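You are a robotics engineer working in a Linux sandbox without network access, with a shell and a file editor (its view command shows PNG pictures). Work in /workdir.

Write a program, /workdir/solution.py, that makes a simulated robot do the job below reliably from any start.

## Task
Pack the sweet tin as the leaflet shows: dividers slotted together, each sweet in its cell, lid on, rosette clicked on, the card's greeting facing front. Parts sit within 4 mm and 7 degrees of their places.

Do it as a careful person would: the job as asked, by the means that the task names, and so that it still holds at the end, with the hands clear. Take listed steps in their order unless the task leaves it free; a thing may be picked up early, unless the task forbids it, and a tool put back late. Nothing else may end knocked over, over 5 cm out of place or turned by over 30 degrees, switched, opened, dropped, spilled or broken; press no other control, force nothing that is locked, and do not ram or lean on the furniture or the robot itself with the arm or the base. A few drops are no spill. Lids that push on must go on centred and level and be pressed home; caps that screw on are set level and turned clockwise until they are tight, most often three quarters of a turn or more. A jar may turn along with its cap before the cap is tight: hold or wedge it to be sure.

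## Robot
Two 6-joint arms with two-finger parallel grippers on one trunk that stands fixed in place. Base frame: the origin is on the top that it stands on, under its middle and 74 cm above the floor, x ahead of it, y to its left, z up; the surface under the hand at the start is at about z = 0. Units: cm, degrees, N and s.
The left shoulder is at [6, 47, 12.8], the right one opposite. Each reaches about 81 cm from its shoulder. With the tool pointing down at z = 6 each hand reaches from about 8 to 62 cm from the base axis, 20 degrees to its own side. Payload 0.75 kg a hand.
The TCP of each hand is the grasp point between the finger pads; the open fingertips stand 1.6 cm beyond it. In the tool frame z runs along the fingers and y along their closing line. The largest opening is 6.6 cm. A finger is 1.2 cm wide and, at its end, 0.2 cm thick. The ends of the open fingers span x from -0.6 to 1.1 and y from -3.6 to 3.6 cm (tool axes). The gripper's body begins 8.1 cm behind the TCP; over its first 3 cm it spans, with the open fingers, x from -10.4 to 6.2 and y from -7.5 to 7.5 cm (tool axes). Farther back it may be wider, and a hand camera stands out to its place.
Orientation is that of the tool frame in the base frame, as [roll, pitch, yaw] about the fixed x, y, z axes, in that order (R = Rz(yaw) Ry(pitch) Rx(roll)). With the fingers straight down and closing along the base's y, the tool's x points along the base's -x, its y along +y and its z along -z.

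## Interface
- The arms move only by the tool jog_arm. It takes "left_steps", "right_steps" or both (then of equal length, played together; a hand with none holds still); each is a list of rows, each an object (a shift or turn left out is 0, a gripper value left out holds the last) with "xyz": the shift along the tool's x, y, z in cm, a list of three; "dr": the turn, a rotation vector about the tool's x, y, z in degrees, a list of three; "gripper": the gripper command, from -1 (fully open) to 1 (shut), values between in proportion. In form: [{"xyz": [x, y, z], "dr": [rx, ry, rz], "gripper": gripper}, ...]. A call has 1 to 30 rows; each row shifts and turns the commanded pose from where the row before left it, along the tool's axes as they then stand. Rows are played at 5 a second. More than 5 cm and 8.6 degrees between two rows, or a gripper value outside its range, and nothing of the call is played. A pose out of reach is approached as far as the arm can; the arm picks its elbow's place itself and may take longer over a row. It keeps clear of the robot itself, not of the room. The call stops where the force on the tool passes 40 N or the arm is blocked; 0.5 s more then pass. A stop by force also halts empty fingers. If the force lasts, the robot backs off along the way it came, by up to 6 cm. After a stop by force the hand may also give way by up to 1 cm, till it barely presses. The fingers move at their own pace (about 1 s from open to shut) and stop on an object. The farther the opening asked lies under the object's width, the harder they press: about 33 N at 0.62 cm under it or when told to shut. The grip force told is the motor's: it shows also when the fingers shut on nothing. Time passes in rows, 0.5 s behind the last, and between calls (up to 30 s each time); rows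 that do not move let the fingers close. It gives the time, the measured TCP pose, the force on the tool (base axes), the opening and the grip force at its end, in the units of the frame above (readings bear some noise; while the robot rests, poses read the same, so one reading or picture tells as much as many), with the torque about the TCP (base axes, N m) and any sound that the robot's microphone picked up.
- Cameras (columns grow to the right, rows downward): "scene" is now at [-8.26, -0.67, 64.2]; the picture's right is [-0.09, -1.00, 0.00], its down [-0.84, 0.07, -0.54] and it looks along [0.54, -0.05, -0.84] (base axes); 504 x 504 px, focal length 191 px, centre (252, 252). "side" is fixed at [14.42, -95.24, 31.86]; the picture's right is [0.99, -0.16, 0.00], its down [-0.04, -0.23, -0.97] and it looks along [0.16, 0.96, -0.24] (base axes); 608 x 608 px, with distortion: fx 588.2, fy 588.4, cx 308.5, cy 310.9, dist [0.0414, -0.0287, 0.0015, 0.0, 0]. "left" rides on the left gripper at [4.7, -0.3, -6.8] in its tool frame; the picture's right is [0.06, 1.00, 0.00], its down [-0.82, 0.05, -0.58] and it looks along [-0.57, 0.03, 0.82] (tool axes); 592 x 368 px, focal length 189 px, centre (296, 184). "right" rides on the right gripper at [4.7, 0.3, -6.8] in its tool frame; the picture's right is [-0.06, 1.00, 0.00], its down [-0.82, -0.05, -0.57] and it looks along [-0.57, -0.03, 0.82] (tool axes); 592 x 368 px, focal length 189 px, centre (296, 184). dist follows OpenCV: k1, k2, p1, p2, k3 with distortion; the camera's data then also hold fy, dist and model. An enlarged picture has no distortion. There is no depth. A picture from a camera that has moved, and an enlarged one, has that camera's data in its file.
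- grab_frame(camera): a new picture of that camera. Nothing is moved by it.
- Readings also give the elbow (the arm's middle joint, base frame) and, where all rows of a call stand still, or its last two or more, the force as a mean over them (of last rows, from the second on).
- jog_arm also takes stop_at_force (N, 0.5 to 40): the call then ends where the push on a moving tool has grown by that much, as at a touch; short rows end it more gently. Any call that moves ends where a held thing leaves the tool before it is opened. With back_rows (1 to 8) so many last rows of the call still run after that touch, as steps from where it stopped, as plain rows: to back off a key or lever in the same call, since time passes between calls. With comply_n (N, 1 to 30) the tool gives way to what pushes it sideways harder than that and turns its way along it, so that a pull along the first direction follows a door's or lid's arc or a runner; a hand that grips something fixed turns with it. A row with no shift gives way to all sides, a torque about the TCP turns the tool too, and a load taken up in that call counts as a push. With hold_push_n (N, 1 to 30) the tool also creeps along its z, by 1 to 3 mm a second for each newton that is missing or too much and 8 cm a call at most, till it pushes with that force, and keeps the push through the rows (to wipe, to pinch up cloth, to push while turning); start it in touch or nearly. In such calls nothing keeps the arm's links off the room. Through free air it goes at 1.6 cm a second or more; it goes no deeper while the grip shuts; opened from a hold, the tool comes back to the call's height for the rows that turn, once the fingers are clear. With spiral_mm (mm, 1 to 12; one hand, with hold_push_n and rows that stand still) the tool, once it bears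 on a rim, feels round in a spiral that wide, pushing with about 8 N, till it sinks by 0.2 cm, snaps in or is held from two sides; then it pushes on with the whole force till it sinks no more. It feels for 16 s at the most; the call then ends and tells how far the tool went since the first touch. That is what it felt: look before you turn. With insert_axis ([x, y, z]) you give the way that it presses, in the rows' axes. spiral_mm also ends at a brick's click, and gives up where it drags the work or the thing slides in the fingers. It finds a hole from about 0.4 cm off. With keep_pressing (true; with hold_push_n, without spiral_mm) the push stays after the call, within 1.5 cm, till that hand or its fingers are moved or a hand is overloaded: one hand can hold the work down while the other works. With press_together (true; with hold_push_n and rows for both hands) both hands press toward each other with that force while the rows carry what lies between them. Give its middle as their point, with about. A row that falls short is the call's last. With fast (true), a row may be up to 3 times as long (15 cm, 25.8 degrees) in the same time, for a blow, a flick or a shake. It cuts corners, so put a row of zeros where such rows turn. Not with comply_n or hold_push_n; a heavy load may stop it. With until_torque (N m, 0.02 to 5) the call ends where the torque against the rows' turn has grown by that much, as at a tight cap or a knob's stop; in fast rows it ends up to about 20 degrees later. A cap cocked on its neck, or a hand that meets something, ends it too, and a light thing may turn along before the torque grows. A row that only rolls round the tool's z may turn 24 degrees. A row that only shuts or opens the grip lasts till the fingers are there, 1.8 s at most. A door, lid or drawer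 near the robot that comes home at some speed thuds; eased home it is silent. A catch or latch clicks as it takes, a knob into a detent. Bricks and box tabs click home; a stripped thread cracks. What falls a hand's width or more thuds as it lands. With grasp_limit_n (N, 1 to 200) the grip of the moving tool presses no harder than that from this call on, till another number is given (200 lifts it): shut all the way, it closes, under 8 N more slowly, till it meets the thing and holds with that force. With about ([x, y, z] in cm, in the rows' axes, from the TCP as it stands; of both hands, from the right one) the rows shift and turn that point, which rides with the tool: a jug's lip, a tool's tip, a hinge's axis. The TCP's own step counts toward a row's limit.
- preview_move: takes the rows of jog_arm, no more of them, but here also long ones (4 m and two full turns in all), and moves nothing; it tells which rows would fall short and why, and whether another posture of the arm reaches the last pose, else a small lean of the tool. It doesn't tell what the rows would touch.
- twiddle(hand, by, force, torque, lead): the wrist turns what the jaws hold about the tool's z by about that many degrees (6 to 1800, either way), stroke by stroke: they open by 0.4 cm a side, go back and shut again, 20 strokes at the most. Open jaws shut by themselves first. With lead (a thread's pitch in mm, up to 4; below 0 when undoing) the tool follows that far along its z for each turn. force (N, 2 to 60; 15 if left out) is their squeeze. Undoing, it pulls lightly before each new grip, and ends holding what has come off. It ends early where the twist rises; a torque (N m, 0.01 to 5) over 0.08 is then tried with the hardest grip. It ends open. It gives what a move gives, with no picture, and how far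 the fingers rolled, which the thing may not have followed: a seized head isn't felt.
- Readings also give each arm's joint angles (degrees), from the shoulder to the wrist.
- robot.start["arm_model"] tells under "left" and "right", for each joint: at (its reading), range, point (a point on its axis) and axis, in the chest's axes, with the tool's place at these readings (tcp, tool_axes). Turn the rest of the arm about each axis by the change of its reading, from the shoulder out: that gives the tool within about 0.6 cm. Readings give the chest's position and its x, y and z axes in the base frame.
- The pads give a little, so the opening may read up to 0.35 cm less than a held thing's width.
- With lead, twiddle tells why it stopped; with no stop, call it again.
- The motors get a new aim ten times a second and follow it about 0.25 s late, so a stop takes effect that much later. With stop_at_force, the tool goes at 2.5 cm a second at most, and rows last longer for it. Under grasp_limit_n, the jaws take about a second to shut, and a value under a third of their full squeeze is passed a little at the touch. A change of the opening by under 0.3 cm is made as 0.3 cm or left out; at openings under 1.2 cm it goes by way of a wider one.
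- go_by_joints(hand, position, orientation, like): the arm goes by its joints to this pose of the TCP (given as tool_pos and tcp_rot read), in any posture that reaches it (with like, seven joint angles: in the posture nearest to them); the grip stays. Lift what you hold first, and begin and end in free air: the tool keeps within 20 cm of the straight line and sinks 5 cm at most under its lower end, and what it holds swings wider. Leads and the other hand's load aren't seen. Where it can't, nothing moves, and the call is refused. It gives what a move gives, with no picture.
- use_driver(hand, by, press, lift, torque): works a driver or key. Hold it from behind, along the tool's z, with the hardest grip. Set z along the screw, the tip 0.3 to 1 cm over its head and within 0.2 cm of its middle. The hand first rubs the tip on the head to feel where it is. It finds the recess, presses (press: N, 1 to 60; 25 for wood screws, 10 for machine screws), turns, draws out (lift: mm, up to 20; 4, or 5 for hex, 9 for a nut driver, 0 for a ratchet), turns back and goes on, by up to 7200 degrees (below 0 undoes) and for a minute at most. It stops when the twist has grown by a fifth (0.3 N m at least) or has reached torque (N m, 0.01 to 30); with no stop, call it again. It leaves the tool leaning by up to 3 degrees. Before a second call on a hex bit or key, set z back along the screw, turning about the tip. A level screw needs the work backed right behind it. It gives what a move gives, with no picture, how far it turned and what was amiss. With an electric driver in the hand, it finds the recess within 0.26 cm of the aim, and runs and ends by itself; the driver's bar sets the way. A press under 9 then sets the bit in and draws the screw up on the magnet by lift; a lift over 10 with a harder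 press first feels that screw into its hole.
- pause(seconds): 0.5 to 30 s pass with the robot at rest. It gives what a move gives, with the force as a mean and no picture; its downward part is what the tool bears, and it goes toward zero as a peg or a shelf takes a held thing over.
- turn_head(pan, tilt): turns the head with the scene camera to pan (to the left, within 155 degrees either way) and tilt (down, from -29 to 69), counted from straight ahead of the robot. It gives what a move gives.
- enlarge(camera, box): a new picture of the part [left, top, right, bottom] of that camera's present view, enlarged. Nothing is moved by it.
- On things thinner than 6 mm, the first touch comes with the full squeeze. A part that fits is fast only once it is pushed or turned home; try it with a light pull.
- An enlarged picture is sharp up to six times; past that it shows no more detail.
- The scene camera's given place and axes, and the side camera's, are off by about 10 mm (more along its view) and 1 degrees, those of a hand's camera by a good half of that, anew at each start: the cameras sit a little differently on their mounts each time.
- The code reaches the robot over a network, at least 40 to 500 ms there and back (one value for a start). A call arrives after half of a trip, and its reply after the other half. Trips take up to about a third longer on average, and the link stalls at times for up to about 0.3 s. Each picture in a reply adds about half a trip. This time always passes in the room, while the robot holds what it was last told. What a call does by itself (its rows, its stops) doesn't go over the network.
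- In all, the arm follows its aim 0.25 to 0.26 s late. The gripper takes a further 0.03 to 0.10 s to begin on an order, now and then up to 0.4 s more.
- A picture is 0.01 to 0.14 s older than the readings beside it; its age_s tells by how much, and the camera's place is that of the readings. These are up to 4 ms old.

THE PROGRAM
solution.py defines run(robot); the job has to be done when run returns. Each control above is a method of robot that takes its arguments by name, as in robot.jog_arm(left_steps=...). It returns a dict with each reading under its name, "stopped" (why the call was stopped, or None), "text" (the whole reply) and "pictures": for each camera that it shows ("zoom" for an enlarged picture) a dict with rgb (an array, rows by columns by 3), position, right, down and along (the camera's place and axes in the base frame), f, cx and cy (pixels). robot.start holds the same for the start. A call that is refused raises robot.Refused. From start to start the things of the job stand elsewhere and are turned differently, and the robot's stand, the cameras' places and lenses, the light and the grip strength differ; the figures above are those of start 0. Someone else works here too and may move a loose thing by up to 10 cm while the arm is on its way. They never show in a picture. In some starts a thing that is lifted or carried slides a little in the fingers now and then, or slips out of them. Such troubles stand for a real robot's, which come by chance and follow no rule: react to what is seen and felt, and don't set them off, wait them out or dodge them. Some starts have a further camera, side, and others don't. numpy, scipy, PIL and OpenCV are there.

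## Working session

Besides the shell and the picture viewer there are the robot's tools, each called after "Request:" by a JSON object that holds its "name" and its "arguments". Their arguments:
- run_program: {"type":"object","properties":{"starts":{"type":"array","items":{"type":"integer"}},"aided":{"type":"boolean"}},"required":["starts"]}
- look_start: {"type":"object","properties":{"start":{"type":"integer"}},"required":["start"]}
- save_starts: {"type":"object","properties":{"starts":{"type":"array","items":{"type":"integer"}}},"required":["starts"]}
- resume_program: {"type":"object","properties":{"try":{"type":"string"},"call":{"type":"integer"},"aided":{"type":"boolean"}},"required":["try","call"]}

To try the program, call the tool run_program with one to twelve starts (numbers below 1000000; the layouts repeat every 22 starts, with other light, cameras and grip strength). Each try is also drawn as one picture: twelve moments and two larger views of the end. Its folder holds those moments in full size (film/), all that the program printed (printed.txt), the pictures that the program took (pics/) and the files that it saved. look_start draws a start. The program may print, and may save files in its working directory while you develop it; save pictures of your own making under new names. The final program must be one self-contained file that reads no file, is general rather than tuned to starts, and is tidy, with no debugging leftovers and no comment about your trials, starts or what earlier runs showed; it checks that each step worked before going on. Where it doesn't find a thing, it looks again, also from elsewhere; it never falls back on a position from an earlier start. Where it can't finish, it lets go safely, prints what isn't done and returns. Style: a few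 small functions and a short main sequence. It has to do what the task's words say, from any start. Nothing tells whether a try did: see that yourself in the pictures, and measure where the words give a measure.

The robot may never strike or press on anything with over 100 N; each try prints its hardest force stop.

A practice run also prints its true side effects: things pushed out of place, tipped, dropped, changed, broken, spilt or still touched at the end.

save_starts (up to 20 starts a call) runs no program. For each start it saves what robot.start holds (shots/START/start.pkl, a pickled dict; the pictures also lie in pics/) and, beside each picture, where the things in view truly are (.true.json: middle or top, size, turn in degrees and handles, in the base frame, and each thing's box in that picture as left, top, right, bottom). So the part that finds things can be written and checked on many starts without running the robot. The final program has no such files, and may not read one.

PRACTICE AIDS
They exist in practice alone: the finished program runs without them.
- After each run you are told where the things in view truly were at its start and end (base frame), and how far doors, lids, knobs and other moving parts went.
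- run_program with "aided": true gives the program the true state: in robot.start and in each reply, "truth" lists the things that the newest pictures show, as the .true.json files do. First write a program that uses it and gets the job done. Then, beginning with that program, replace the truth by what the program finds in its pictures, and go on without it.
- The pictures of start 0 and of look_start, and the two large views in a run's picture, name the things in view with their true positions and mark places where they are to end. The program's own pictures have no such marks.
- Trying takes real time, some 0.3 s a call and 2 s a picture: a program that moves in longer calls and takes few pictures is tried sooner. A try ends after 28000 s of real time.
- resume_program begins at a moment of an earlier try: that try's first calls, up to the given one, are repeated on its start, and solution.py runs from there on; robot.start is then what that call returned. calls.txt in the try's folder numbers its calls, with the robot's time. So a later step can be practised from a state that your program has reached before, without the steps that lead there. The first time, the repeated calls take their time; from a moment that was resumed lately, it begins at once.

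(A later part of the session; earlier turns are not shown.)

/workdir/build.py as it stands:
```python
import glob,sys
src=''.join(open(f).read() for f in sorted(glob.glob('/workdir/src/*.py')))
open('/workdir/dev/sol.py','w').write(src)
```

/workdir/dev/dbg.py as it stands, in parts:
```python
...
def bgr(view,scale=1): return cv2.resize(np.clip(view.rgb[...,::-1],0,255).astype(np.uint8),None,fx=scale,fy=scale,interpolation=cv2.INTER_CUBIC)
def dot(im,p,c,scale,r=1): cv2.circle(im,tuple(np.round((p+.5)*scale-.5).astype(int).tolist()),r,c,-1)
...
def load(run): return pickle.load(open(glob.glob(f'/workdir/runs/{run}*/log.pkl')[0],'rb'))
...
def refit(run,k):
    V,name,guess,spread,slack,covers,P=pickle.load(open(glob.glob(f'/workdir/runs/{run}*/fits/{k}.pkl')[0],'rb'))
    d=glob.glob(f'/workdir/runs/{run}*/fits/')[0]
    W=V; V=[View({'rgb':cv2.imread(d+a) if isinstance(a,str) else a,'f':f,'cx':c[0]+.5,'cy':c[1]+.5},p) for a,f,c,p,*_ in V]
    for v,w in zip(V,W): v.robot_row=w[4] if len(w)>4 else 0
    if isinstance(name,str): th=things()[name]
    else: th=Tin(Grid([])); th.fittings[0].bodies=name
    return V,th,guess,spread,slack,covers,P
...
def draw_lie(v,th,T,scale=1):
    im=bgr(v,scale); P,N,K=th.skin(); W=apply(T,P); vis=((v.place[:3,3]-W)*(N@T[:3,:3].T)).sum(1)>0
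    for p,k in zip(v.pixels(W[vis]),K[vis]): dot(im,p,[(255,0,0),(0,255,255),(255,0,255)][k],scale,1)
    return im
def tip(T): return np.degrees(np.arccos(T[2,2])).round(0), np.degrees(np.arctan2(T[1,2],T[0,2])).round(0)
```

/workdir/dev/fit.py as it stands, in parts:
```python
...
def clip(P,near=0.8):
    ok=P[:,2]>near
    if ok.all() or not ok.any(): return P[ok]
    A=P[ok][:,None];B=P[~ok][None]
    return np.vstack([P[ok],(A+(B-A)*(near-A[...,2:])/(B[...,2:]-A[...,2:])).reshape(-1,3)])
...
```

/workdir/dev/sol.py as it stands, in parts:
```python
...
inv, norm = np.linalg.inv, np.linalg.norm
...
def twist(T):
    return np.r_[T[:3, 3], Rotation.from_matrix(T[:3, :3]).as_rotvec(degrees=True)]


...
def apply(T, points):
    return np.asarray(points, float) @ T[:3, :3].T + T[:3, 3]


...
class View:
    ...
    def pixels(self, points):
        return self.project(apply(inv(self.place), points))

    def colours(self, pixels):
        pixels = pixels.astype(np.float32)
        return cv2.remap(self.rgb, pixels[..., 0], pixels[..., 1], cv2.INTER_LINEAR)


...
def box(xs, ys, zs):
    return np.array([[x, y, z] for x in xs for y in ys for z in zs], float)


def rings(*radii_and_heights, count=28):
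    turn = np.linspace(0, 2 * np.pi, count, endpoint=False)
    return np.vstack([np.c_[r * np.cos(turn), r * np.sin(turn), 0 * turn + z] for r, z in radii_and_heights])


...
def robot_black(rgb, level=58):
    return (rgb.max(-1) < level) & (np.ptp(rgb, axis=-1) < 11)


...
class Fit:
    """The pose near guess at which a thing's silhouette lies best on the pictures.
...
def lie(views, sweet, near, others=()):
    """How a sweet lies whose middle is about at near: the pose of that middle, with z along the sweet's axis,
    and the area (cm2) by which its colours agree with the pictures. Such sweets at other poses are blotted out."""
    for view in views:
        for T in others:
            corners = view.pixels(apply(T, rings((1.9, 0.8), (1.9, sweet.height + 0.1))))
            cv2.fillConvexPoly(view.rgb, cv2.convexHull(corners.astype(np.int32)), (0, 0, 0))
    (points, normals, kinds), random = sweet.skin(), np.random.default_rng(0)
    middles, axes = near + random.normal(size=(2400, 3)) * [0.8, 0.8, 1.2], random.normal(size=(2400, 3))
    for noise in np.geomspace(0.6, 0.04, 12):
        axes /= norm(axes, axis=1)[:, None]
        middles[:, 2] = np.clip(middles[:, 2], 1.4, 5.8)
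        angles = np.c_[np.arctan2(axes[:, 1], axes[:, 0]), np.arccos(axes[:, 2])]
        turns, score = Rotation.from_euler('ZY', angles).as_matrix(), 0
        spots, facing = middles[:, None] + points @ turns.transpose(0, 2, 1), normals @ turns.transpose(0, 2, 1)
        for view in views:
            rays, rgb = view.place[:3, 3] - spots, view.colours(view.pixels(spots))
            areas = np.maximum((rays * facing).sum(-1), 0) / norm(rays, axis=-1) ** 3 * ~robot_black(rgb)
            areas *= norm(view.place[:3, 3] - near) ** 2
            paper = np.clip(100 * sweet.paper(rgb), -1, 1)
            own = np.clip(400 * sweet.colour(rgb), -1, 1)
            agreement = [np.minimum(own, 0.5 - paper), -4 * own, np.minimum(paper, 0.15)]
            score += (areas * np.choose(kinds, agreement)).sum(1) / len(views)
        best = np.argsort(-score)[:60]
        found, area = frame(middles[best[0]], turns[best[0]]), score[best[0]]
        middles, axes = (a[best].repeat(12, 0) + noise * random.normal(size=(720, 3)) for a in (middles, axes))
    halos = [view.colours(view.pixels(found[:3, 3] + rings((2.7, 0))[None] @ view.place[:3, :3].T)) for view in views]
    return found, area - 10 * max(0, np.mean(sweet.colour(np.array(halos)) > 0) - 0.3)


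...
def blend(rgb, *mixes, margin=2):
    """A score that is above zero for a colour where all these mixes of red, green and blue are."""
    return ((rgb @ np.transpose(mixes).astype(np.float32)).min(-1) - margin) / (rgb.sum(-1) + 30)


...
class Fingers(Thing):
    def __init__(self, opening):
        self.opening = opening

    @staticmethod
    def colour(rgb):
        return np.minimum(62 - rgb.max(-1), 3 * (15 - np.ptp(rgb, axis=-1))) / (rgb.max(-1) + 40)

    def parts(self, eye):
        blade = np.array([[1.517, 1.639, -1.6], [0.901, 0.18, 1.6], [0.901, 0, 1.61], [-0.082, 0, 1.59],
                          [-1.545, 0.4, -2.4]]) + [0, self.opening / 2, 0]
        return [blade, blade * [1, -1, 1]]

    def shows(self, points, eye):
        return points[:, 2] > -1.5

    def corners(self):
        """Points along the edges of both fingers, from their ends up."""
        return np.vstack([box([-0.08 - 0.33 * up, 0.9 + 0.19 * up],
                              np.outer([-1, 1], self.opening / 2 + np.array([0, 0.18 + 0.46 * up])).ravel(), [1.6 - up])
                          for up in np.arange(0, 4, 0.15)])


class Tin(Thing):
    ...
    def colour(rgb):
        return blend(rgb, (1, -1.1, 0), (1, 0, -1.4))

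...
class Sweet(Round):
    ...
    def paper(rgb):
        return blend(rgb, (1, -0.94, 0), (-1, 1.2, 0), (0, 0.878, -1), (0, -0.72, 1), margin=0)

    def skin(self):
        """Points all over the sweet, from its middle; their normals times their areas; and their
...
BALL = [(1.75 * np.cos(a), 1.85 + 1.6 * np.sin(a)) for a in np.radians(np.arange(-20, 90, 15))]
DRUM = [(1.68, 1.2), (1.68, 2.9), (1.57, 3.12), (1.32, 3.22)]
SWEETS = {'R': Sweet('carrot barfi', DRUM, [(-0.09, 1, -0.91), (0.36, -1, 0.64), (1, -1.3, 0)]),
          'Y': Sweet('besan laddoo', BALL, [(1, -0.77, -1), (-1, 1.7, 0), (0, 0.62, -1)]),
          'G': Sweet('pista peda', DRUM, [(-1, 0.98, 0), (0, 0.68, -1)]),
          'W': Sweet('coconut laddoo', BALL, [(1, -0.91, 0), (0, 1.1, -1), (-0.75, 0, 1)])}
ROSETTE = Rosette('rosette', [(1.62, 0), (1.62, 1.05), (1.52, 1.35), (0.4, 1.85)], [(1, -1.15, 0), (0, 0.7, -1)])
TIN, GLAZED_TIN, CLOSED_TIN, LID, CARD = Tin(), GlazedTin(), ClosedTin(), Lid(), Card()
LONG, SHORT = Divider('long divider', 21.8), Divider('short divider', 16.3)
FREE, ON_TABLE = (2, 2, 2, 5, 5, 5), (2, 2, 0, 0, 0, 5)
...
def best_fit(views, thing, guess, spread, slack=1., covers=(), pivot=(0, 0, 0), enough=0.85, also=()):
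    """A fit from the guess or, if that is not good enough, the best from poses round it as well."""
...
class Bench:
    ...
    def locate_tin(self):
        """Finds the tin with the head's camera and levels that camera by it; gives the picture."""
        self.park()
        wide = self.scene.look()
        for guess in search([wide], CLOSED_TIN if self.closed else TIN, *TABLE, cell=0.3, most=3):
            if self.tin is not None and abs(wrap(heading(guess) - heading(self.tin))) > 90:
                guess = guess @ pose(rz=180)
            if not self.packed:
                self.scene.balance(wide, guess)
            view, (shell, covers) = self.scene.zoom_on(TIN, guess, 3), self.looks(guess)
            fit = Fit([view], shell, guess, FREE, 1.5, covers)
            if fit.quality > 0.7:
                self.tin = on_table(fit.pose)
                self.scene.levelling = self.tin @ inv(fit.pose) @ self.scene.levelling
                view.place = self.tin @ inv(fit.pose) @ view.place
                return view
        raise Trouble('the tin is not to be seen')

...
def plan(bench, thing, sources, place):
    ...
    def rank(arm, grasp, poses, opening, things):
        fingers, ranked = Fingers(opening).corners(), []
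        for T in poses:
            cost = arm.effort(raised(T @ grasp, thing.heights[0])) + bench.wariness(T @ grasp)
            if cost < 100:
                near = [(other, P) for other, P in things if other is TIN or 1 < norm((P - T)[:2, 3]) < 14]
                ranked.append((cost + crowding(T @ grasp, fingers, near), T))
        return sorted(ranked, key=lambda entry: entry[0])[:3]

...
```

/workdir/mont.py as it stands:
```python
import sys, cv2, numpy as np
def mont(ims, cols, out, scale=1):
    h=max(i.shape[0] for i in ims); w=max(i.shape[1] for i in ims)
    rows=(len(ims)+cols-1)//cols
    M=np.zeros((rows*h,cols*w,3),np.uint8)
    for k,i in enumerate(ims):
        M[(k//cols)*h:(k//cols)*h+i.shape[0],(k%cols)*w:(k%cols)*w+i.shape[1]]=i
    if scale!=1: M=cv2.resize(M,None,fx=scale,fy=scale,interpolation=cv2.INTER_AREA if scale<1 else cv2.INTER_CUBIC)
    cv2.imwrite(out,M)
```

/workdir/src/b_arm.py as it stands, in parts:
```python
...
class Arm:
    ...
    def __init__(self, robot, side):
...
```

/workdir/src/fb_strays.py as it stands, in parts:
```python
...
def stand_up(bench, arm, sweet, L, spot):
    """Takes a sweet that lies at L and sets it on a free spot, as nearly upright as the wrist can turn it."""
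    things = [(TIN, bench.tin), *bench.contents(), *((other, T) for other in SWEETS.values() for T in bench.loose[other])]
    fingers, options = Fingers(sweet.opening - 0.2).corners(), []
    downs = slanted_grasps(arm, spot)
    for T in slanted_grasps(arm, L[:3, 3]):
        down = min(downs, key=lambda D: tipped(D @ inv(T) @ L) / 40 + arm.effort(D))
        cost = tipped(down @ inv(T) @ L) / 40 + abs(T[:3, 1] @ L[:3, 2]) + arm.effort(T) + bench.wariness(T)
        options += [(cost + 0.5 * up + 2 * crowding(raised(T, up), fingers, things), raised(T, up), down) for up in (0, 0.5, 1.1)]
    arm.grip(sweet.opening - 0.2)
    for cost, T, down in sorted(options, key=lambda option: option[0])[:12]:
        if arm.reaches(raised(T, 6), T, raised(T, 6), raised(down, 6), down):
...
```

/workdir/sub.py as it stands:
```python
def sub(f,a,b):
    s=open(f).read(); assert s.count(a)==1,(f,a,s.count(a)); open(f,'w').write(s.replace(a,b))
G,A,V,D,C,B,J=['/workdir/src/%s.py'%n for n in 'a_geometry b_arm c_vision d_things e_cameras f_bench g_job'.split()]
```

```bash
cd /workdir && cat >> dev/dbg.py <<'E'
def show_lies(items,out='/workdir/v/a.png',mask=True,redo=False,scale=.5):
    ims=[]
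    for run,k in items:
        V,th,L,near,_,others,s=refit(run,k)
        W=refit(run,k)[0]
        if redo: L,s=lie(W,th,near,others); print(run,k,th.name,L[:3,3],tip(L),s.round(1))
        for v in V:
            im=draw_lie(v,th,L); m=np.zeros(v.rgb.shape,np.uint8); m[...,1]=255*(th.colour(v.rgb)>0); m[...,2]=255*(th.paper(v.rgb)>0); m[...,0]=255*robot_black(v.rgb)
            c=v.pixels(L[:3,3]); r=3.6*v.f/norm(L[:3,3]-v.place[:3,3]); M=np.array([[100/r,0,100-c[0]*100/r],[0,100/r,100-c[1]*100/r]])
            im=cv2.warpAffine(bgr(v),M,(200,200),flags=cv2.INTER_AREA); P,N,K=th.skin(); X=apply(L,P); vis=((v.place[:3,3]-X)*(N@L[:3,:3].T)).sum(1)>0
            for p,kk in zip(v.pixels(X[vis])@M[:,:2].T+M[:,2],K[vis]): dot(im,p,[(255,0,0),(0,255,255),(255,0,255)][kk],1,0)
            ims+=[im]+[cv2.warpAffine(m,M,(200,200))]*mask
        ims+=[ims[-1]*0]*((3-len(V))*(1+mask))
    mont(ims,6,out)
E
cat > /tmp/t.py <<'E'
import sys,time,re; sys.path.insert(0,'dev')
from dbg import *
show_lies([('037_start46',585),('037_start57',390),('037_start62',181),('037_start47',179),('037_start46',240)])
E
python /tmp/t.py; grep -v '^$' runs/037_start47/printed.txt | sed -n '/#179 lie/,/gone astray/p' | grep -v scene | cut -c1-170; head -12 runs/037_start46/printed.txt
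```

```text
  #179 lie 3 6.4
stray carrot barfi 3 [17.88  8.86  2.5 ] 8.0 [-0.13  0.06  0.99] 6.4
plan carrot barfi left 5.72 [ 17.88   8.86   0.6    0.     0.   -75.  ] [ 13.37   7.89   0.6    0.     0.   -43.97] [ 0. 20.  0.]
  #180 carrot barfi q0.90 w0.87 n300 d [-0.04 -0.07  0.02 -0.    0.   -0.  ]
  #181 carrot barfi q0.96 w0.92 n304 d [ 0.04 -0.   -0.02 -0.    0.   -0.  ]
  #182 carrot barfi q0.96 w0.90 n312 d [ 0.02  0.03  0.01 -0.   -0.    0.  ]
took carrot barfi 3.88 [ 0.03 -0.14 -0.01 -0.01 -0.13 -0.03]
TROUBLE the fingers did not close on the carrot barfi
  #183 tin q0.79 w0.66 n847 d [ 0.64  0.12  0.02  0.05  0.05 -1.92]
tin [21.73  2.55  0.    0.    0.    1.08] berth [22.   1.6  0.   0.   0.   0. ]
  #228 lie 1 8.7
patches [(array([18.3,  9. ,  2.2]), np.float64(16.0), np.float64(8.7)), (array([ 44.6, -49.7,   2.6]), np.float64(24.0), np.float64(0.2)), (array([45.1, 50.4,  3.2]), np
  #229 lie 3 7.0
stray carrot barfi 3 [18.11  8.8   2.52] 14.0 [-0.23  0.1   0.97] 7.0
plan carrot barfi left 5.96 [ 18.11   8.8    0.6   -0.    -0.   -90.  ] [ 13.38   7.9    0.6    0.     0.   -43.92] [ 0. 10.  0.]
  #230 carrot barfi q0.93 w0.89 n222 d [ 0.02 -0.2   0.02 -0.   -0.   -0.  ]
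  #231 carrot barfi q1.00 w0.96 n213 d [ 0.03  0.02 -0.07  0.   -0.   -0.  ]
  #232 carrot barfi q0.98 w0.95 n221 d [ 0.03  0.01  0.01 -0.   -0.   -0.  ]
took carrot barfi 3.76 [ 0.1   0.01 -0.05  0.04 -0.07 -0.18]
  #233 tin q0.76 w0.71 n278 d [ 0.01 -0.02 -0.19 -1.02  0.02  0.23]
  #234 carrot barfi q0.97 w0.95 n231 d [ 0.01  0.13  0.07 -0.   -0.   -0.  ]
stage 0 miss [ 0.08  0.16  0.9   0.57  0.58 -0.29] held [ 0.13  0.13 -3.64  0.03 -9.93 -0.18]
  #235 tin q0.75 w0.71 n283 d [ 0.01 -0.05 -0.18 -1.01  0.01 -0.19]
  #236 carrot barfi q0.97 w0.94 n231 d [-0. -0. -0.  0. -0. -0.]
stage 0 miss [ 0.04 -0.01 -0.04 -0.11 -0.06  0.32] held [ 0.13  0.13 -3.65  0.03 -9.93 -0.18]
  #237 tin q0.69 w0.55 n281 d [-0.02 -0.02 -0.1  -0.87 -0.03  0.03]
  #238 carrot barfi q0.80 w0.75 n231 d [-0.31  0.09 -0.05  0.   -0.    0.  ]
stage 1 miss [-0.26  0.17 -0.17 -0.21 -0.16  0.04] held [-0.16  0.23 -3.75  0.03 -9.93 -0.18]
  #239 tin q0.69 w0.60 n298 d [-0.02  0.01 -0.1  -0.88  0.05 -0.02]
  #240 carrot barfi q0.77 w0.65 n238 d [-0.07  0.03 -0.05  0.   -0.   -0.  ]
stage 1 miss [-0.09  0.08 -0.09  0.06  0.1   0.08] held [-0.22  0.26 -3.81  0.03 -9.93 -0.18]
down [ 0.18  0.06  0.4  -0.18 -0.51 -0.23] [0.4, 2.3, 1.3]
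  #241 tin q0.62 w0.53 n332 d [-0.    0.06 -0.1  -0.18  0.05  0.2 ]
  #242 carrot barfi q0.41 w0.21 n193 d [ 0.87 -0.02  0.04  0.   -0.   -0.  ]
inspect carrot barfi 0.41 [0.21 0.48] [ 0.87 -0.02  0.04  0.   -0.   -0.  ]
patches [(array([ 44.6, -49.8,   2.5]), np.float64(34.0), np.float64(0.2)), (array([46.8, 52. ,  1.4]), np.float64(29.0), np.float64(0.2)), (array([38.8, 41.2,  3.1]), np
TROUBLE a carrot barfi has gone astray
  #1 tin q0.54 w0.31 n472 d [ 0.03  2.47  2.08 -1.21 -0.23 -1.  ]
  #2 tin q0.42 w0.26 n428 d [-0.53  0.45  2.71  0.45 -2.43 -0.68]
  #3 tin q0.26 w0.19 n441 d [-0.09  2.08  2.48  7.26 -1.25  0.16]
TROUBLE the tin is not to be seen
  #4 tin q0.54 w0.31 n472 d [ 0.03  2.17  2.09 -1.23 -0.23 -1.  ]
  #5 tin q0.46 w0.38 n407 d [-0.13  0.74  0.2   2.2   1.37 -2.09]
  #6 tin q0.27 w0.23 n450 d [ 1.72  0.58  2.88 -4.36 -3.66  0.87]
TROUBLE the tin is not to be seen
  #7 tin q0.96 w0.87 n472 d [-0.02 -0.25  2.12 -1.22 -0.29 -1.  ]
tin [42.95 -4.52  0.    0.    0.   89.01] berth [20.  -0.8  0.   0.   0.  90. ]
  #8 tin q0.84 w0.70 n168 d [ 0.1  -0.36 -0.79  1.37 -4.33 -5.63]
  #9 tin q0.95 w0.84 n227 d [ 0.06  0.13  0.09 -0.29  0.54 -0.05]
```

View /workdir/v/a.png

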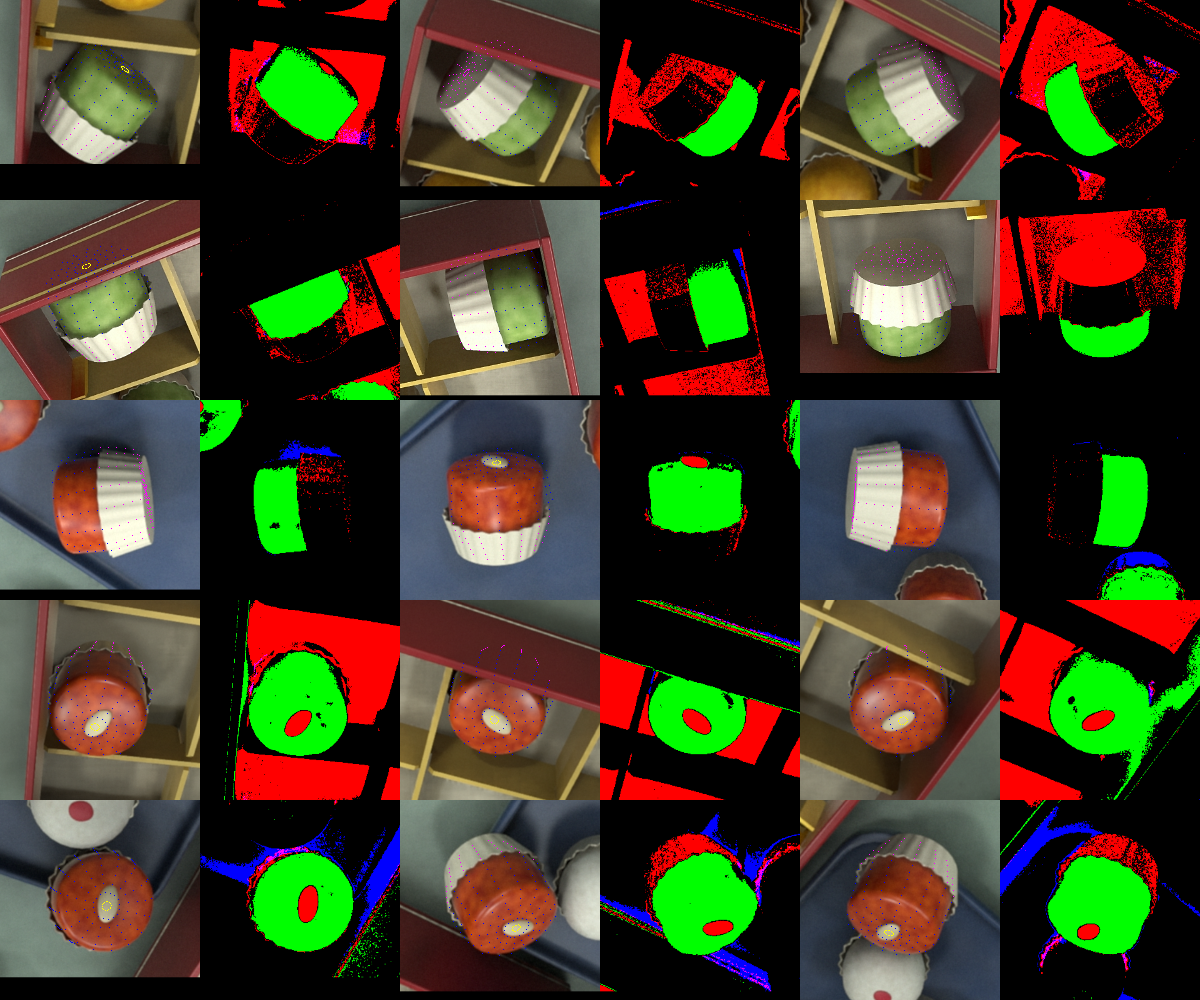

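```bash
cd /workdir && cat > /tmp/t.py <<'E'
import sys,time,re; sys.path.insert(0,'dev')
from dbg import *
def stats(name,C):
    for lo,hi in ((40,110),(110,170),(170,225),(225,300)):
        c=C[(C[:,1]>lo)&(C[:,1]<=hi)]
        if len(c)>15: print(name,lo,len(c),'b/g',np.percentile(c[:,2]/c[:,1],[10,50,90]),'r/g',np.percentile(c[:,0]/c[:,1],[10,50,90]))
for run,k in [('037_start46',585),('037_start57',390),('037_start62',181),('037_start46',240),('037_start57',246)]:
    V,th,L,*_=refit(run,k); P,N,K=th.skin(); X=apply(L,P); C=[]
    for v in V:
        r=v.place[:3,3]-X; vis=((r*(N@L[:3,:3].T)).sum(1)>0.45*norm(r,axis=1)*norm(N,axis=1))&(K==2)&(P[:,2]<-.55)
        if vis.any(): C.append(v.colours(v.pixels(X[vis])[None])[0])
    C=np.vstack(C); stats(run,C[C[:,0]<1.3*C[:,1]])
R=pickle.load(open('/tmp/R.pkl','rb'))
for run in sorted({r[2] for r in R}):
    C=[]
    for r in [r for r in R if r[2]==run and r[1]=='coconut laddoo']:
        a=refit(r[2],r[3]); f=best_fit(*a); v=a[0][1]; C.append(v.colours(v.pixels(apply(f.pose,rings((.7,3.3),(1.1,3.1),(1.4,2.8)))[None]))[0])
    stats('white '+run,np.vstack(C))
a=refit('037_start46',1)
for k in (1,4):
    a=refit('037_start46',k)
    for sl in (1.5,2.5,3.):
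        f=Fit(a[0],a[1],a[2],a[3],sl); print(sl,round(f.quality,2),twist(inv(a[2])@f.pose))
    f=best_fit(*a,also=[(0,2),(0,-2),(2,0),(-2,0)]); print('best',round(f.quality,2),twist(inv(a[2])@f.pose))
E
python /tmp/t.py
```

```text
037_start46 170 27 b/g [0.88 0.89 0.89] r/g [1.   1.   1.01]
037_start57 40 84 b/g [0.75 0.77 0.8 ] r/g [1.07 1.1  1.12]
037_start57 225 33 b/g [0.89 0.9  0.92] r/g [0.99 1.   1.02]
037_start62 170 23 b/g [0.88 0.89 0.89] r/g [0.99 1.   1.01]
037_start62 225 22 b/g [0.89 0.9  0.9 ] r/g [0.99 1.   1.  ]
white 035_start22 40 40 b/g [0.87 0.9  0.93] r/g [0.96 0.99 1.03]
white 035_start22 110 351 b/g [0.89 0.92 0.93] r/g [0.97 0.98 1.  ]
white 035_start22 170 112 b/g [0.92 0.92 0.93] r/g [0.97 0.98 0.99]
white 035_start35 40 35 b/g [0.86 0.89 0.91] r/g [0.96 0.99 1.01]
white 035_start35 110 279 b/g [0.88 0.91 0.92] r/g [0.97 0.98 1.  ]
white 035_start35 170 187 b/g [0.9  0.91 0.92] r/g [0.97 0.98 0.99]
white 035_start40 40 120 b/g [0.86 0.88 0.91] r/g [0.97 0.99 1.01]
white 035_start40 110 520 b/g [0.88 0.91 0.92] r/g [0.97 0.98 1.  ]
white 035_start40 170 32 b/g [0.9  0.91 0.91] r/g [0.99 0.99 0.99]
white 036_start1 40 81 b/g [0.87 0.9  0.93] r/g [0.96 0.99 1.02]
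white 036_start1 110 365 b/g [0.89 0.92 0.93] r/g [0.97 0.98 1.  ]
white 036_start1 170 58 b/g [0.92 0.93 0.93] r/g [0.98 0.98 0.99]
white 036_start25 40 114 b/g [0.85 0.87 0.9 ] r/g [0.98 1.   1.03]
white 036_start25 110 470 b/g [0.87 0.89 0.91] r/g [0.98 0.99 1.01]
white 036_start25 170 88 b/g [0.89 0.91 0.92] r/g [0.98 0.99 1.  ]
1.5 0.54 [ 0.03  2.47  2.08 -1.24 -0.24 -1.  ]
2.5 0.55 [ -0.03   0.74   2.22 -12.07   0.34  -1.39]
3.0 0.56 [ -0.03   0.76   2.24 -12.06   0.2   -1.28]
best 0.96 [-0.02 -0.54  2.13 -1.21 -0.33 -1.  ]
1.5 0.54 [ 0.03  2.17  2.08 -1.2  -0.23 -1.  ]
2.5 0.55 [  0.01   0.48   2.27 -12.03  -0.32  -0.93]
3.0 0.53 [  0.     0.47   2.26 -12.04  -0.26  -0.97]
best 0.96 [-0.02 -0.84  2.13 -1.21 -0.33 -1.  ]
```

```bash
cd /workdir && cat > /tmp/e.py <<'E'
import sys; sys.path.insert(0,'/workdir')
from sub import *
S='/workdir/src/fb_strays.py'
sub(V,"""            paper = np.clip(100 * sweet.paper(rgb), -1, 1)
            own = np.clip(400 * sweet.colour(rgb), -1, 1)
            agreement = [np.minimum(own, 0.5 - paper), -4 * own, np.minimum(paper, 0.15)]
""","""            own, paper = sweet.colour(rgb) > 0, sweet.paper(rgb) > 0
            other = np.where((TIN.colour(rgb) > 0) | (LONG.colour(rgb) > 0), -0.25, -1)
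            agreement = [np.where(own, 1, other), np.where(own, -4, 4), np.where(paper, 0.15 + 0.7 * own, other)]
""")
sub(D,"(0, 0.878, -1), (0, -0.72, 1), margin=0)","(0, 0.96, -1), (0, -0.7, 1), margin=0)")
sub(D,'''    def corners(self):
        """Points along the edges of both fingers, from their ends up."""
        return np.vstack([box([-0.08 - 0.33 * up, 0.9 + 0.19 * up],
                              np.outer([-1, 1], self.opening / 2 + np.array([0, 0.18 + 0.46 * up])).ravel(), [1.6 - up])
                          for up in np.arange(0, 4, 0.15)])
''','''    def sweep(self, width):
        """Points along the edges of both fingers, from their ends up, as they close to that width."""
        return np.vstack([box([-0.08 - 0.33 * up, 0.9 + 0.19 * up],
                              np.outer([-0.5, 0.5], np.linspace(width, self.opening + 0.36 + 0.92 * up, 5)).ravel(), [1.6 - up])
                          for up in np.arange(0, 4, 0.15)])
''')
sub(B,"Fingers(opening).corners(), []","Fingers(opening).sweep(thing.width), []")
sub(S,"Fingers(sweet.opening - 0.2).corners(), []","Fingers(sweet.opening - 0.2).sweep(sweet.width), []")
sub(B,"""            fit = Fit([view], shell, guess, FREE, 1.5, covers)
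""","""            fit = best_fit([view], shell, guess, FREE, 1.5, covers, enough=0.7, also=2 * box([-1, 0, 1], [-1, 0, 1], [0]))
""")
E
python /tmp/e.py; python build.py; cat > /tmp/t.py <<'E'
import sys,time,re; sys.path.insert(0,'dev')
from dbg import *
show_lies([('037_start46',585),('037_start57',390),('037_start62',181),('037_start47',179),('037_start46',240),('037_start57',246)],redo=True,mask=False)
A=[refit('036_start0',k) for k in (401,465,497,529,571)]; th=A[0][1]
W=[a[0][0] for a in A]
for S in ([0],[1],[4],[0,4],[0,1,4]):
    T,s=lie([W[i] for i in S],th,np.array([23.3,3,3.5])); print(S,T[:3,3],tip(T),round(s,2))
E
python /tmp/t.py
```

```text
037_start46 585 pista peda [15.41  7.76  2.52] (np.float64(91.0), np.float64(-31.0)) 6.4
037_start57 390 pista peda [13.24 -4.68  2.62] (np.float64(87.0), np.float64(-179.0)) 5.0
037_start62 181 carrot barfi [25.22 28.36  2.25] (np.float64(95.0), np.float64(141.0)) 6.5
037_start47 179 carrot barfi [17.85  8.9   2.52] (np.float64(10.0), np.float64(179.0)) 8.0
037_start46 240 carrot barfi [23.22 14.03  2.74] (np.float64(25.0), np.float64(-1.0)) 11.0
037_start57 246 besan laddoo [22.53 25.09  2.79] (np.float64(29.0), np.float64(-4.0)) 10.5
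[0] [22.17  3.07  5.77] (np.float64(64.0), np.float64(-160.0)) 16.17
[1] [22.11  2.9   5.79] (np.float64(60.0), np.float64(-161.0)) 16.14
[4] [23.52  2.58  5.76] (np.float64(78.0), np.float64(-4.0)) 14.25
[0, 4] [22.91  3.27  5.53] (np.float64(57.0), np.float64(48.0)) 13.57
[0, 1, 4] [22.31  2.86  5.32] (np.float64(62.0), np.float64(-161.0)) 13.77
```

View /workdir/v/a.png

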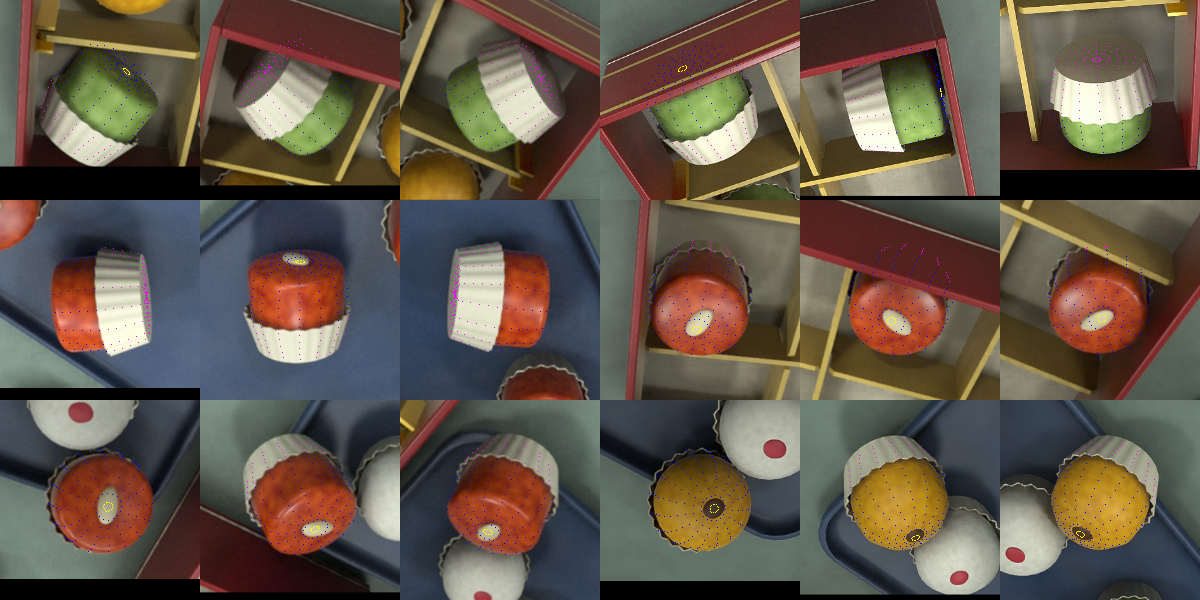

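```bash
cd /workdir && cat > /tmp/e.py <<'E'
import sys; sys.path.insert(0,'/workdir')
from sub import *
sub(V,"""            own, paper = sweet.colour(rgb) > 0, sweet.paper(rgb) > 0
            other = np.where((TIN.colour(rgb) > 0) | (LONG.colour(rgb) > 0), -0.25, -1)
            agreement = [np.where(own, 1, other), np.where(own, -4, 4), np.where(paper, 0.15 + 0.7 * own, other)]
            score += (areas * np.choose(kinds, agreement)).sum(1) / len(views)
""","""            score += (areas * np.choose(kinds, sweet.agreement(rgb))).sum(1) / len(views)
""")
sub(D,'''    @staticmethod
    def paper(rgb):
        return blend(rgb, (1, -0.94, 0), (-1, 1.2, 0), (0, 0.96, -1), (0, -0.7, 1), margin=0)
''','''    def __init__(self, name, profile, mixes, garnish):
        super().__init__(name, profile, mixes)
        self.garnish = garnish

    def agreement(self, rgb):
        """How well colours go with the sweet itself, its garnish and its cup; walls may stand before it."""
        paper = blend(rgb, *PAPER, margin=0) > 0
        own = (self.colour(rgb) > 0) & ~(paper & (rgb[..., 2] < 0.85 * rgb[..., 1]))
        other = np.where((TIN.colour(rgb) > 0) | (LONG.colour(rgb) > 0), -0.25, -1)
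        return (np.where(own, 1, other), np.where(blend(rgb, *self.garnish) > 0, 8, -4 * own),
                np.where(paper, 0.15 + 0.7 * own, other))
''')
sub(D,"""SWEETS = {'R': Sweet('carrot barfi', DRUM, [(-0.09, 1, -0.91), (0.36, -1, 0.64), (1, -1.3, 0)]),
          'Y': Sweet('besan laddoo', BALL, [(1, -0.77, -1), (-1, 1.7, 0), (0, 0.62, -1)]),
          'G': Sweet('pista peda', DRUM, [(-1, 0.98, 0), (0, 0.68, -1)]),
          'W': Sweet('coconut laddoo', BALL, [(1, -0.91, 0), (0, 1.1, -1), (-0.75, 0, 1)])}""",
"""PAPER = [(1, -0.94, 0), (-1, 1.2, 0), (0, 0.96, -1), (0, -0.7, 1)]
SWEETS = {'R': Sweet('carrot barfi', DRUM, [(-0.09, 1, -0.91), (0.36, -1, 0.64), (1, -1.3, 0)], PAPER),
          'Y': Sweet('besan laddoo', BALL, [(1, -0.77, -1), (-1, 1.7, 0), (0, 0.62, -1)], [(1, -1.15, 0), (0, -0.5, 1), (0, 0.9, -1)]),
          'G': Sweet('pista peda', DRUM, [(-1, 0.98, 0), (0, 0.68, -1)], [(0, -0.9, 1), (1, -0.88, 0), (-1, 1.1, 0)]),
          'W': Sweet('coconut laddoo', BALL, [(1, -0.91, 0), (0, 1.1, -1), (-0.75, 0, 1)], [(1, -1.5, 0), (0, -1, 1)])}""")
E
python /tmp/e.py; python build.py; sed -i 's/m\[...,2\]=255\*(th.paper(v.rgb)>0)/m[...,2]=255*(blend(v.rgb,*th.garnish)>0)/' dev/dbg.py; python /tmp/t.py; cat > /tmp/t2.py <<'E'
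import sys,time,re; sys.path.insert(0,'dev')
from dbg import *
R=pickle.load(open('/tmp/R.pkl','rb'))
for th in SWEETS.values():
    G=[]
    for r in [r for r in R if r[1]==th.name][::2]:
        a=refit(r[2],r[3]); f=best_fit(*a); v=a[0][1]; c=v.colours(v.pixels(apply(f.pose,rings((.1,th.height),(.2,th.height)))[None]))[0]
        G.append(((blend(c,*th.garnish)>0).mean(),*np.median(c/c[:,1:2],0)[[0,2]]))
    G=np.array(G); print(th.name,np.sort(G[:,0])[:6],G[:,1:].min(0),G[:,1:].max(0))
E
python /tmp/t2.py
```

```text
037_start46 585 pista peda [15.25  7.73  2.5 ] (np.float64(95.0), np.float64(-30.0)) 6.3
037_start57 390 pista peda [13.25 -4.71  2.65] (np.float64(90.0), np.float64(179.0)) 4.8
037_start62 181 carrot barfi [25.23 28.38  2.25] (np.float64(95.0), np.float64(142.0)) 6.8
037_start47 179 carrot barfi [17.84  8.86  2.52] (np.float64(11.0), np.float64(156.0)) 8.9
037_start46 240 carrot barfi [23.28 13.99  2.68] (np.float64(21.0), np.float64(2.0)) 12.1
037_start57 246 besan laddoo [22.61 25.07  2.79] (np.float64(25.0), np.float64(-1.0)) 11.3
[0] [22.23  3.05  5.74] (np.float64(63.0), np.float64(-161.0)) 15.41
[1] [22.19  2.89  5.62] (np.float64(63.0), np.float64(-162.0)) 15.71
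[4] [22.86  2.69  5.75] (np.float64(56.0), np.float64(179.0)) 11.47
[0, 4] [22.27  2.85  5.19] (np.float64(62.0), np.float64(-164.0)) 12.5
[0, 1, 4] [22.28  2.86  5.05] (np.float64(64.0), np.float64(-164.0)) 13.27
carrot barfi [1. 1. 1. 1. 1. 1.] [1.03 0.79] [1.05 0.83]
besan laddoo [0.66 0.68 0.71 0.8  0.82 0.84] [1.21 0.6 ] [1.41 0.8 ]
pista peda [1. 1. 1. 1. 1. 1.] [0.94 0.95] [0.97 0.98]
coconut laddoo [0.73 0.88 0.95 0.96 1.   1.  ] [2.64 1.08] [3.14 1.19]
```

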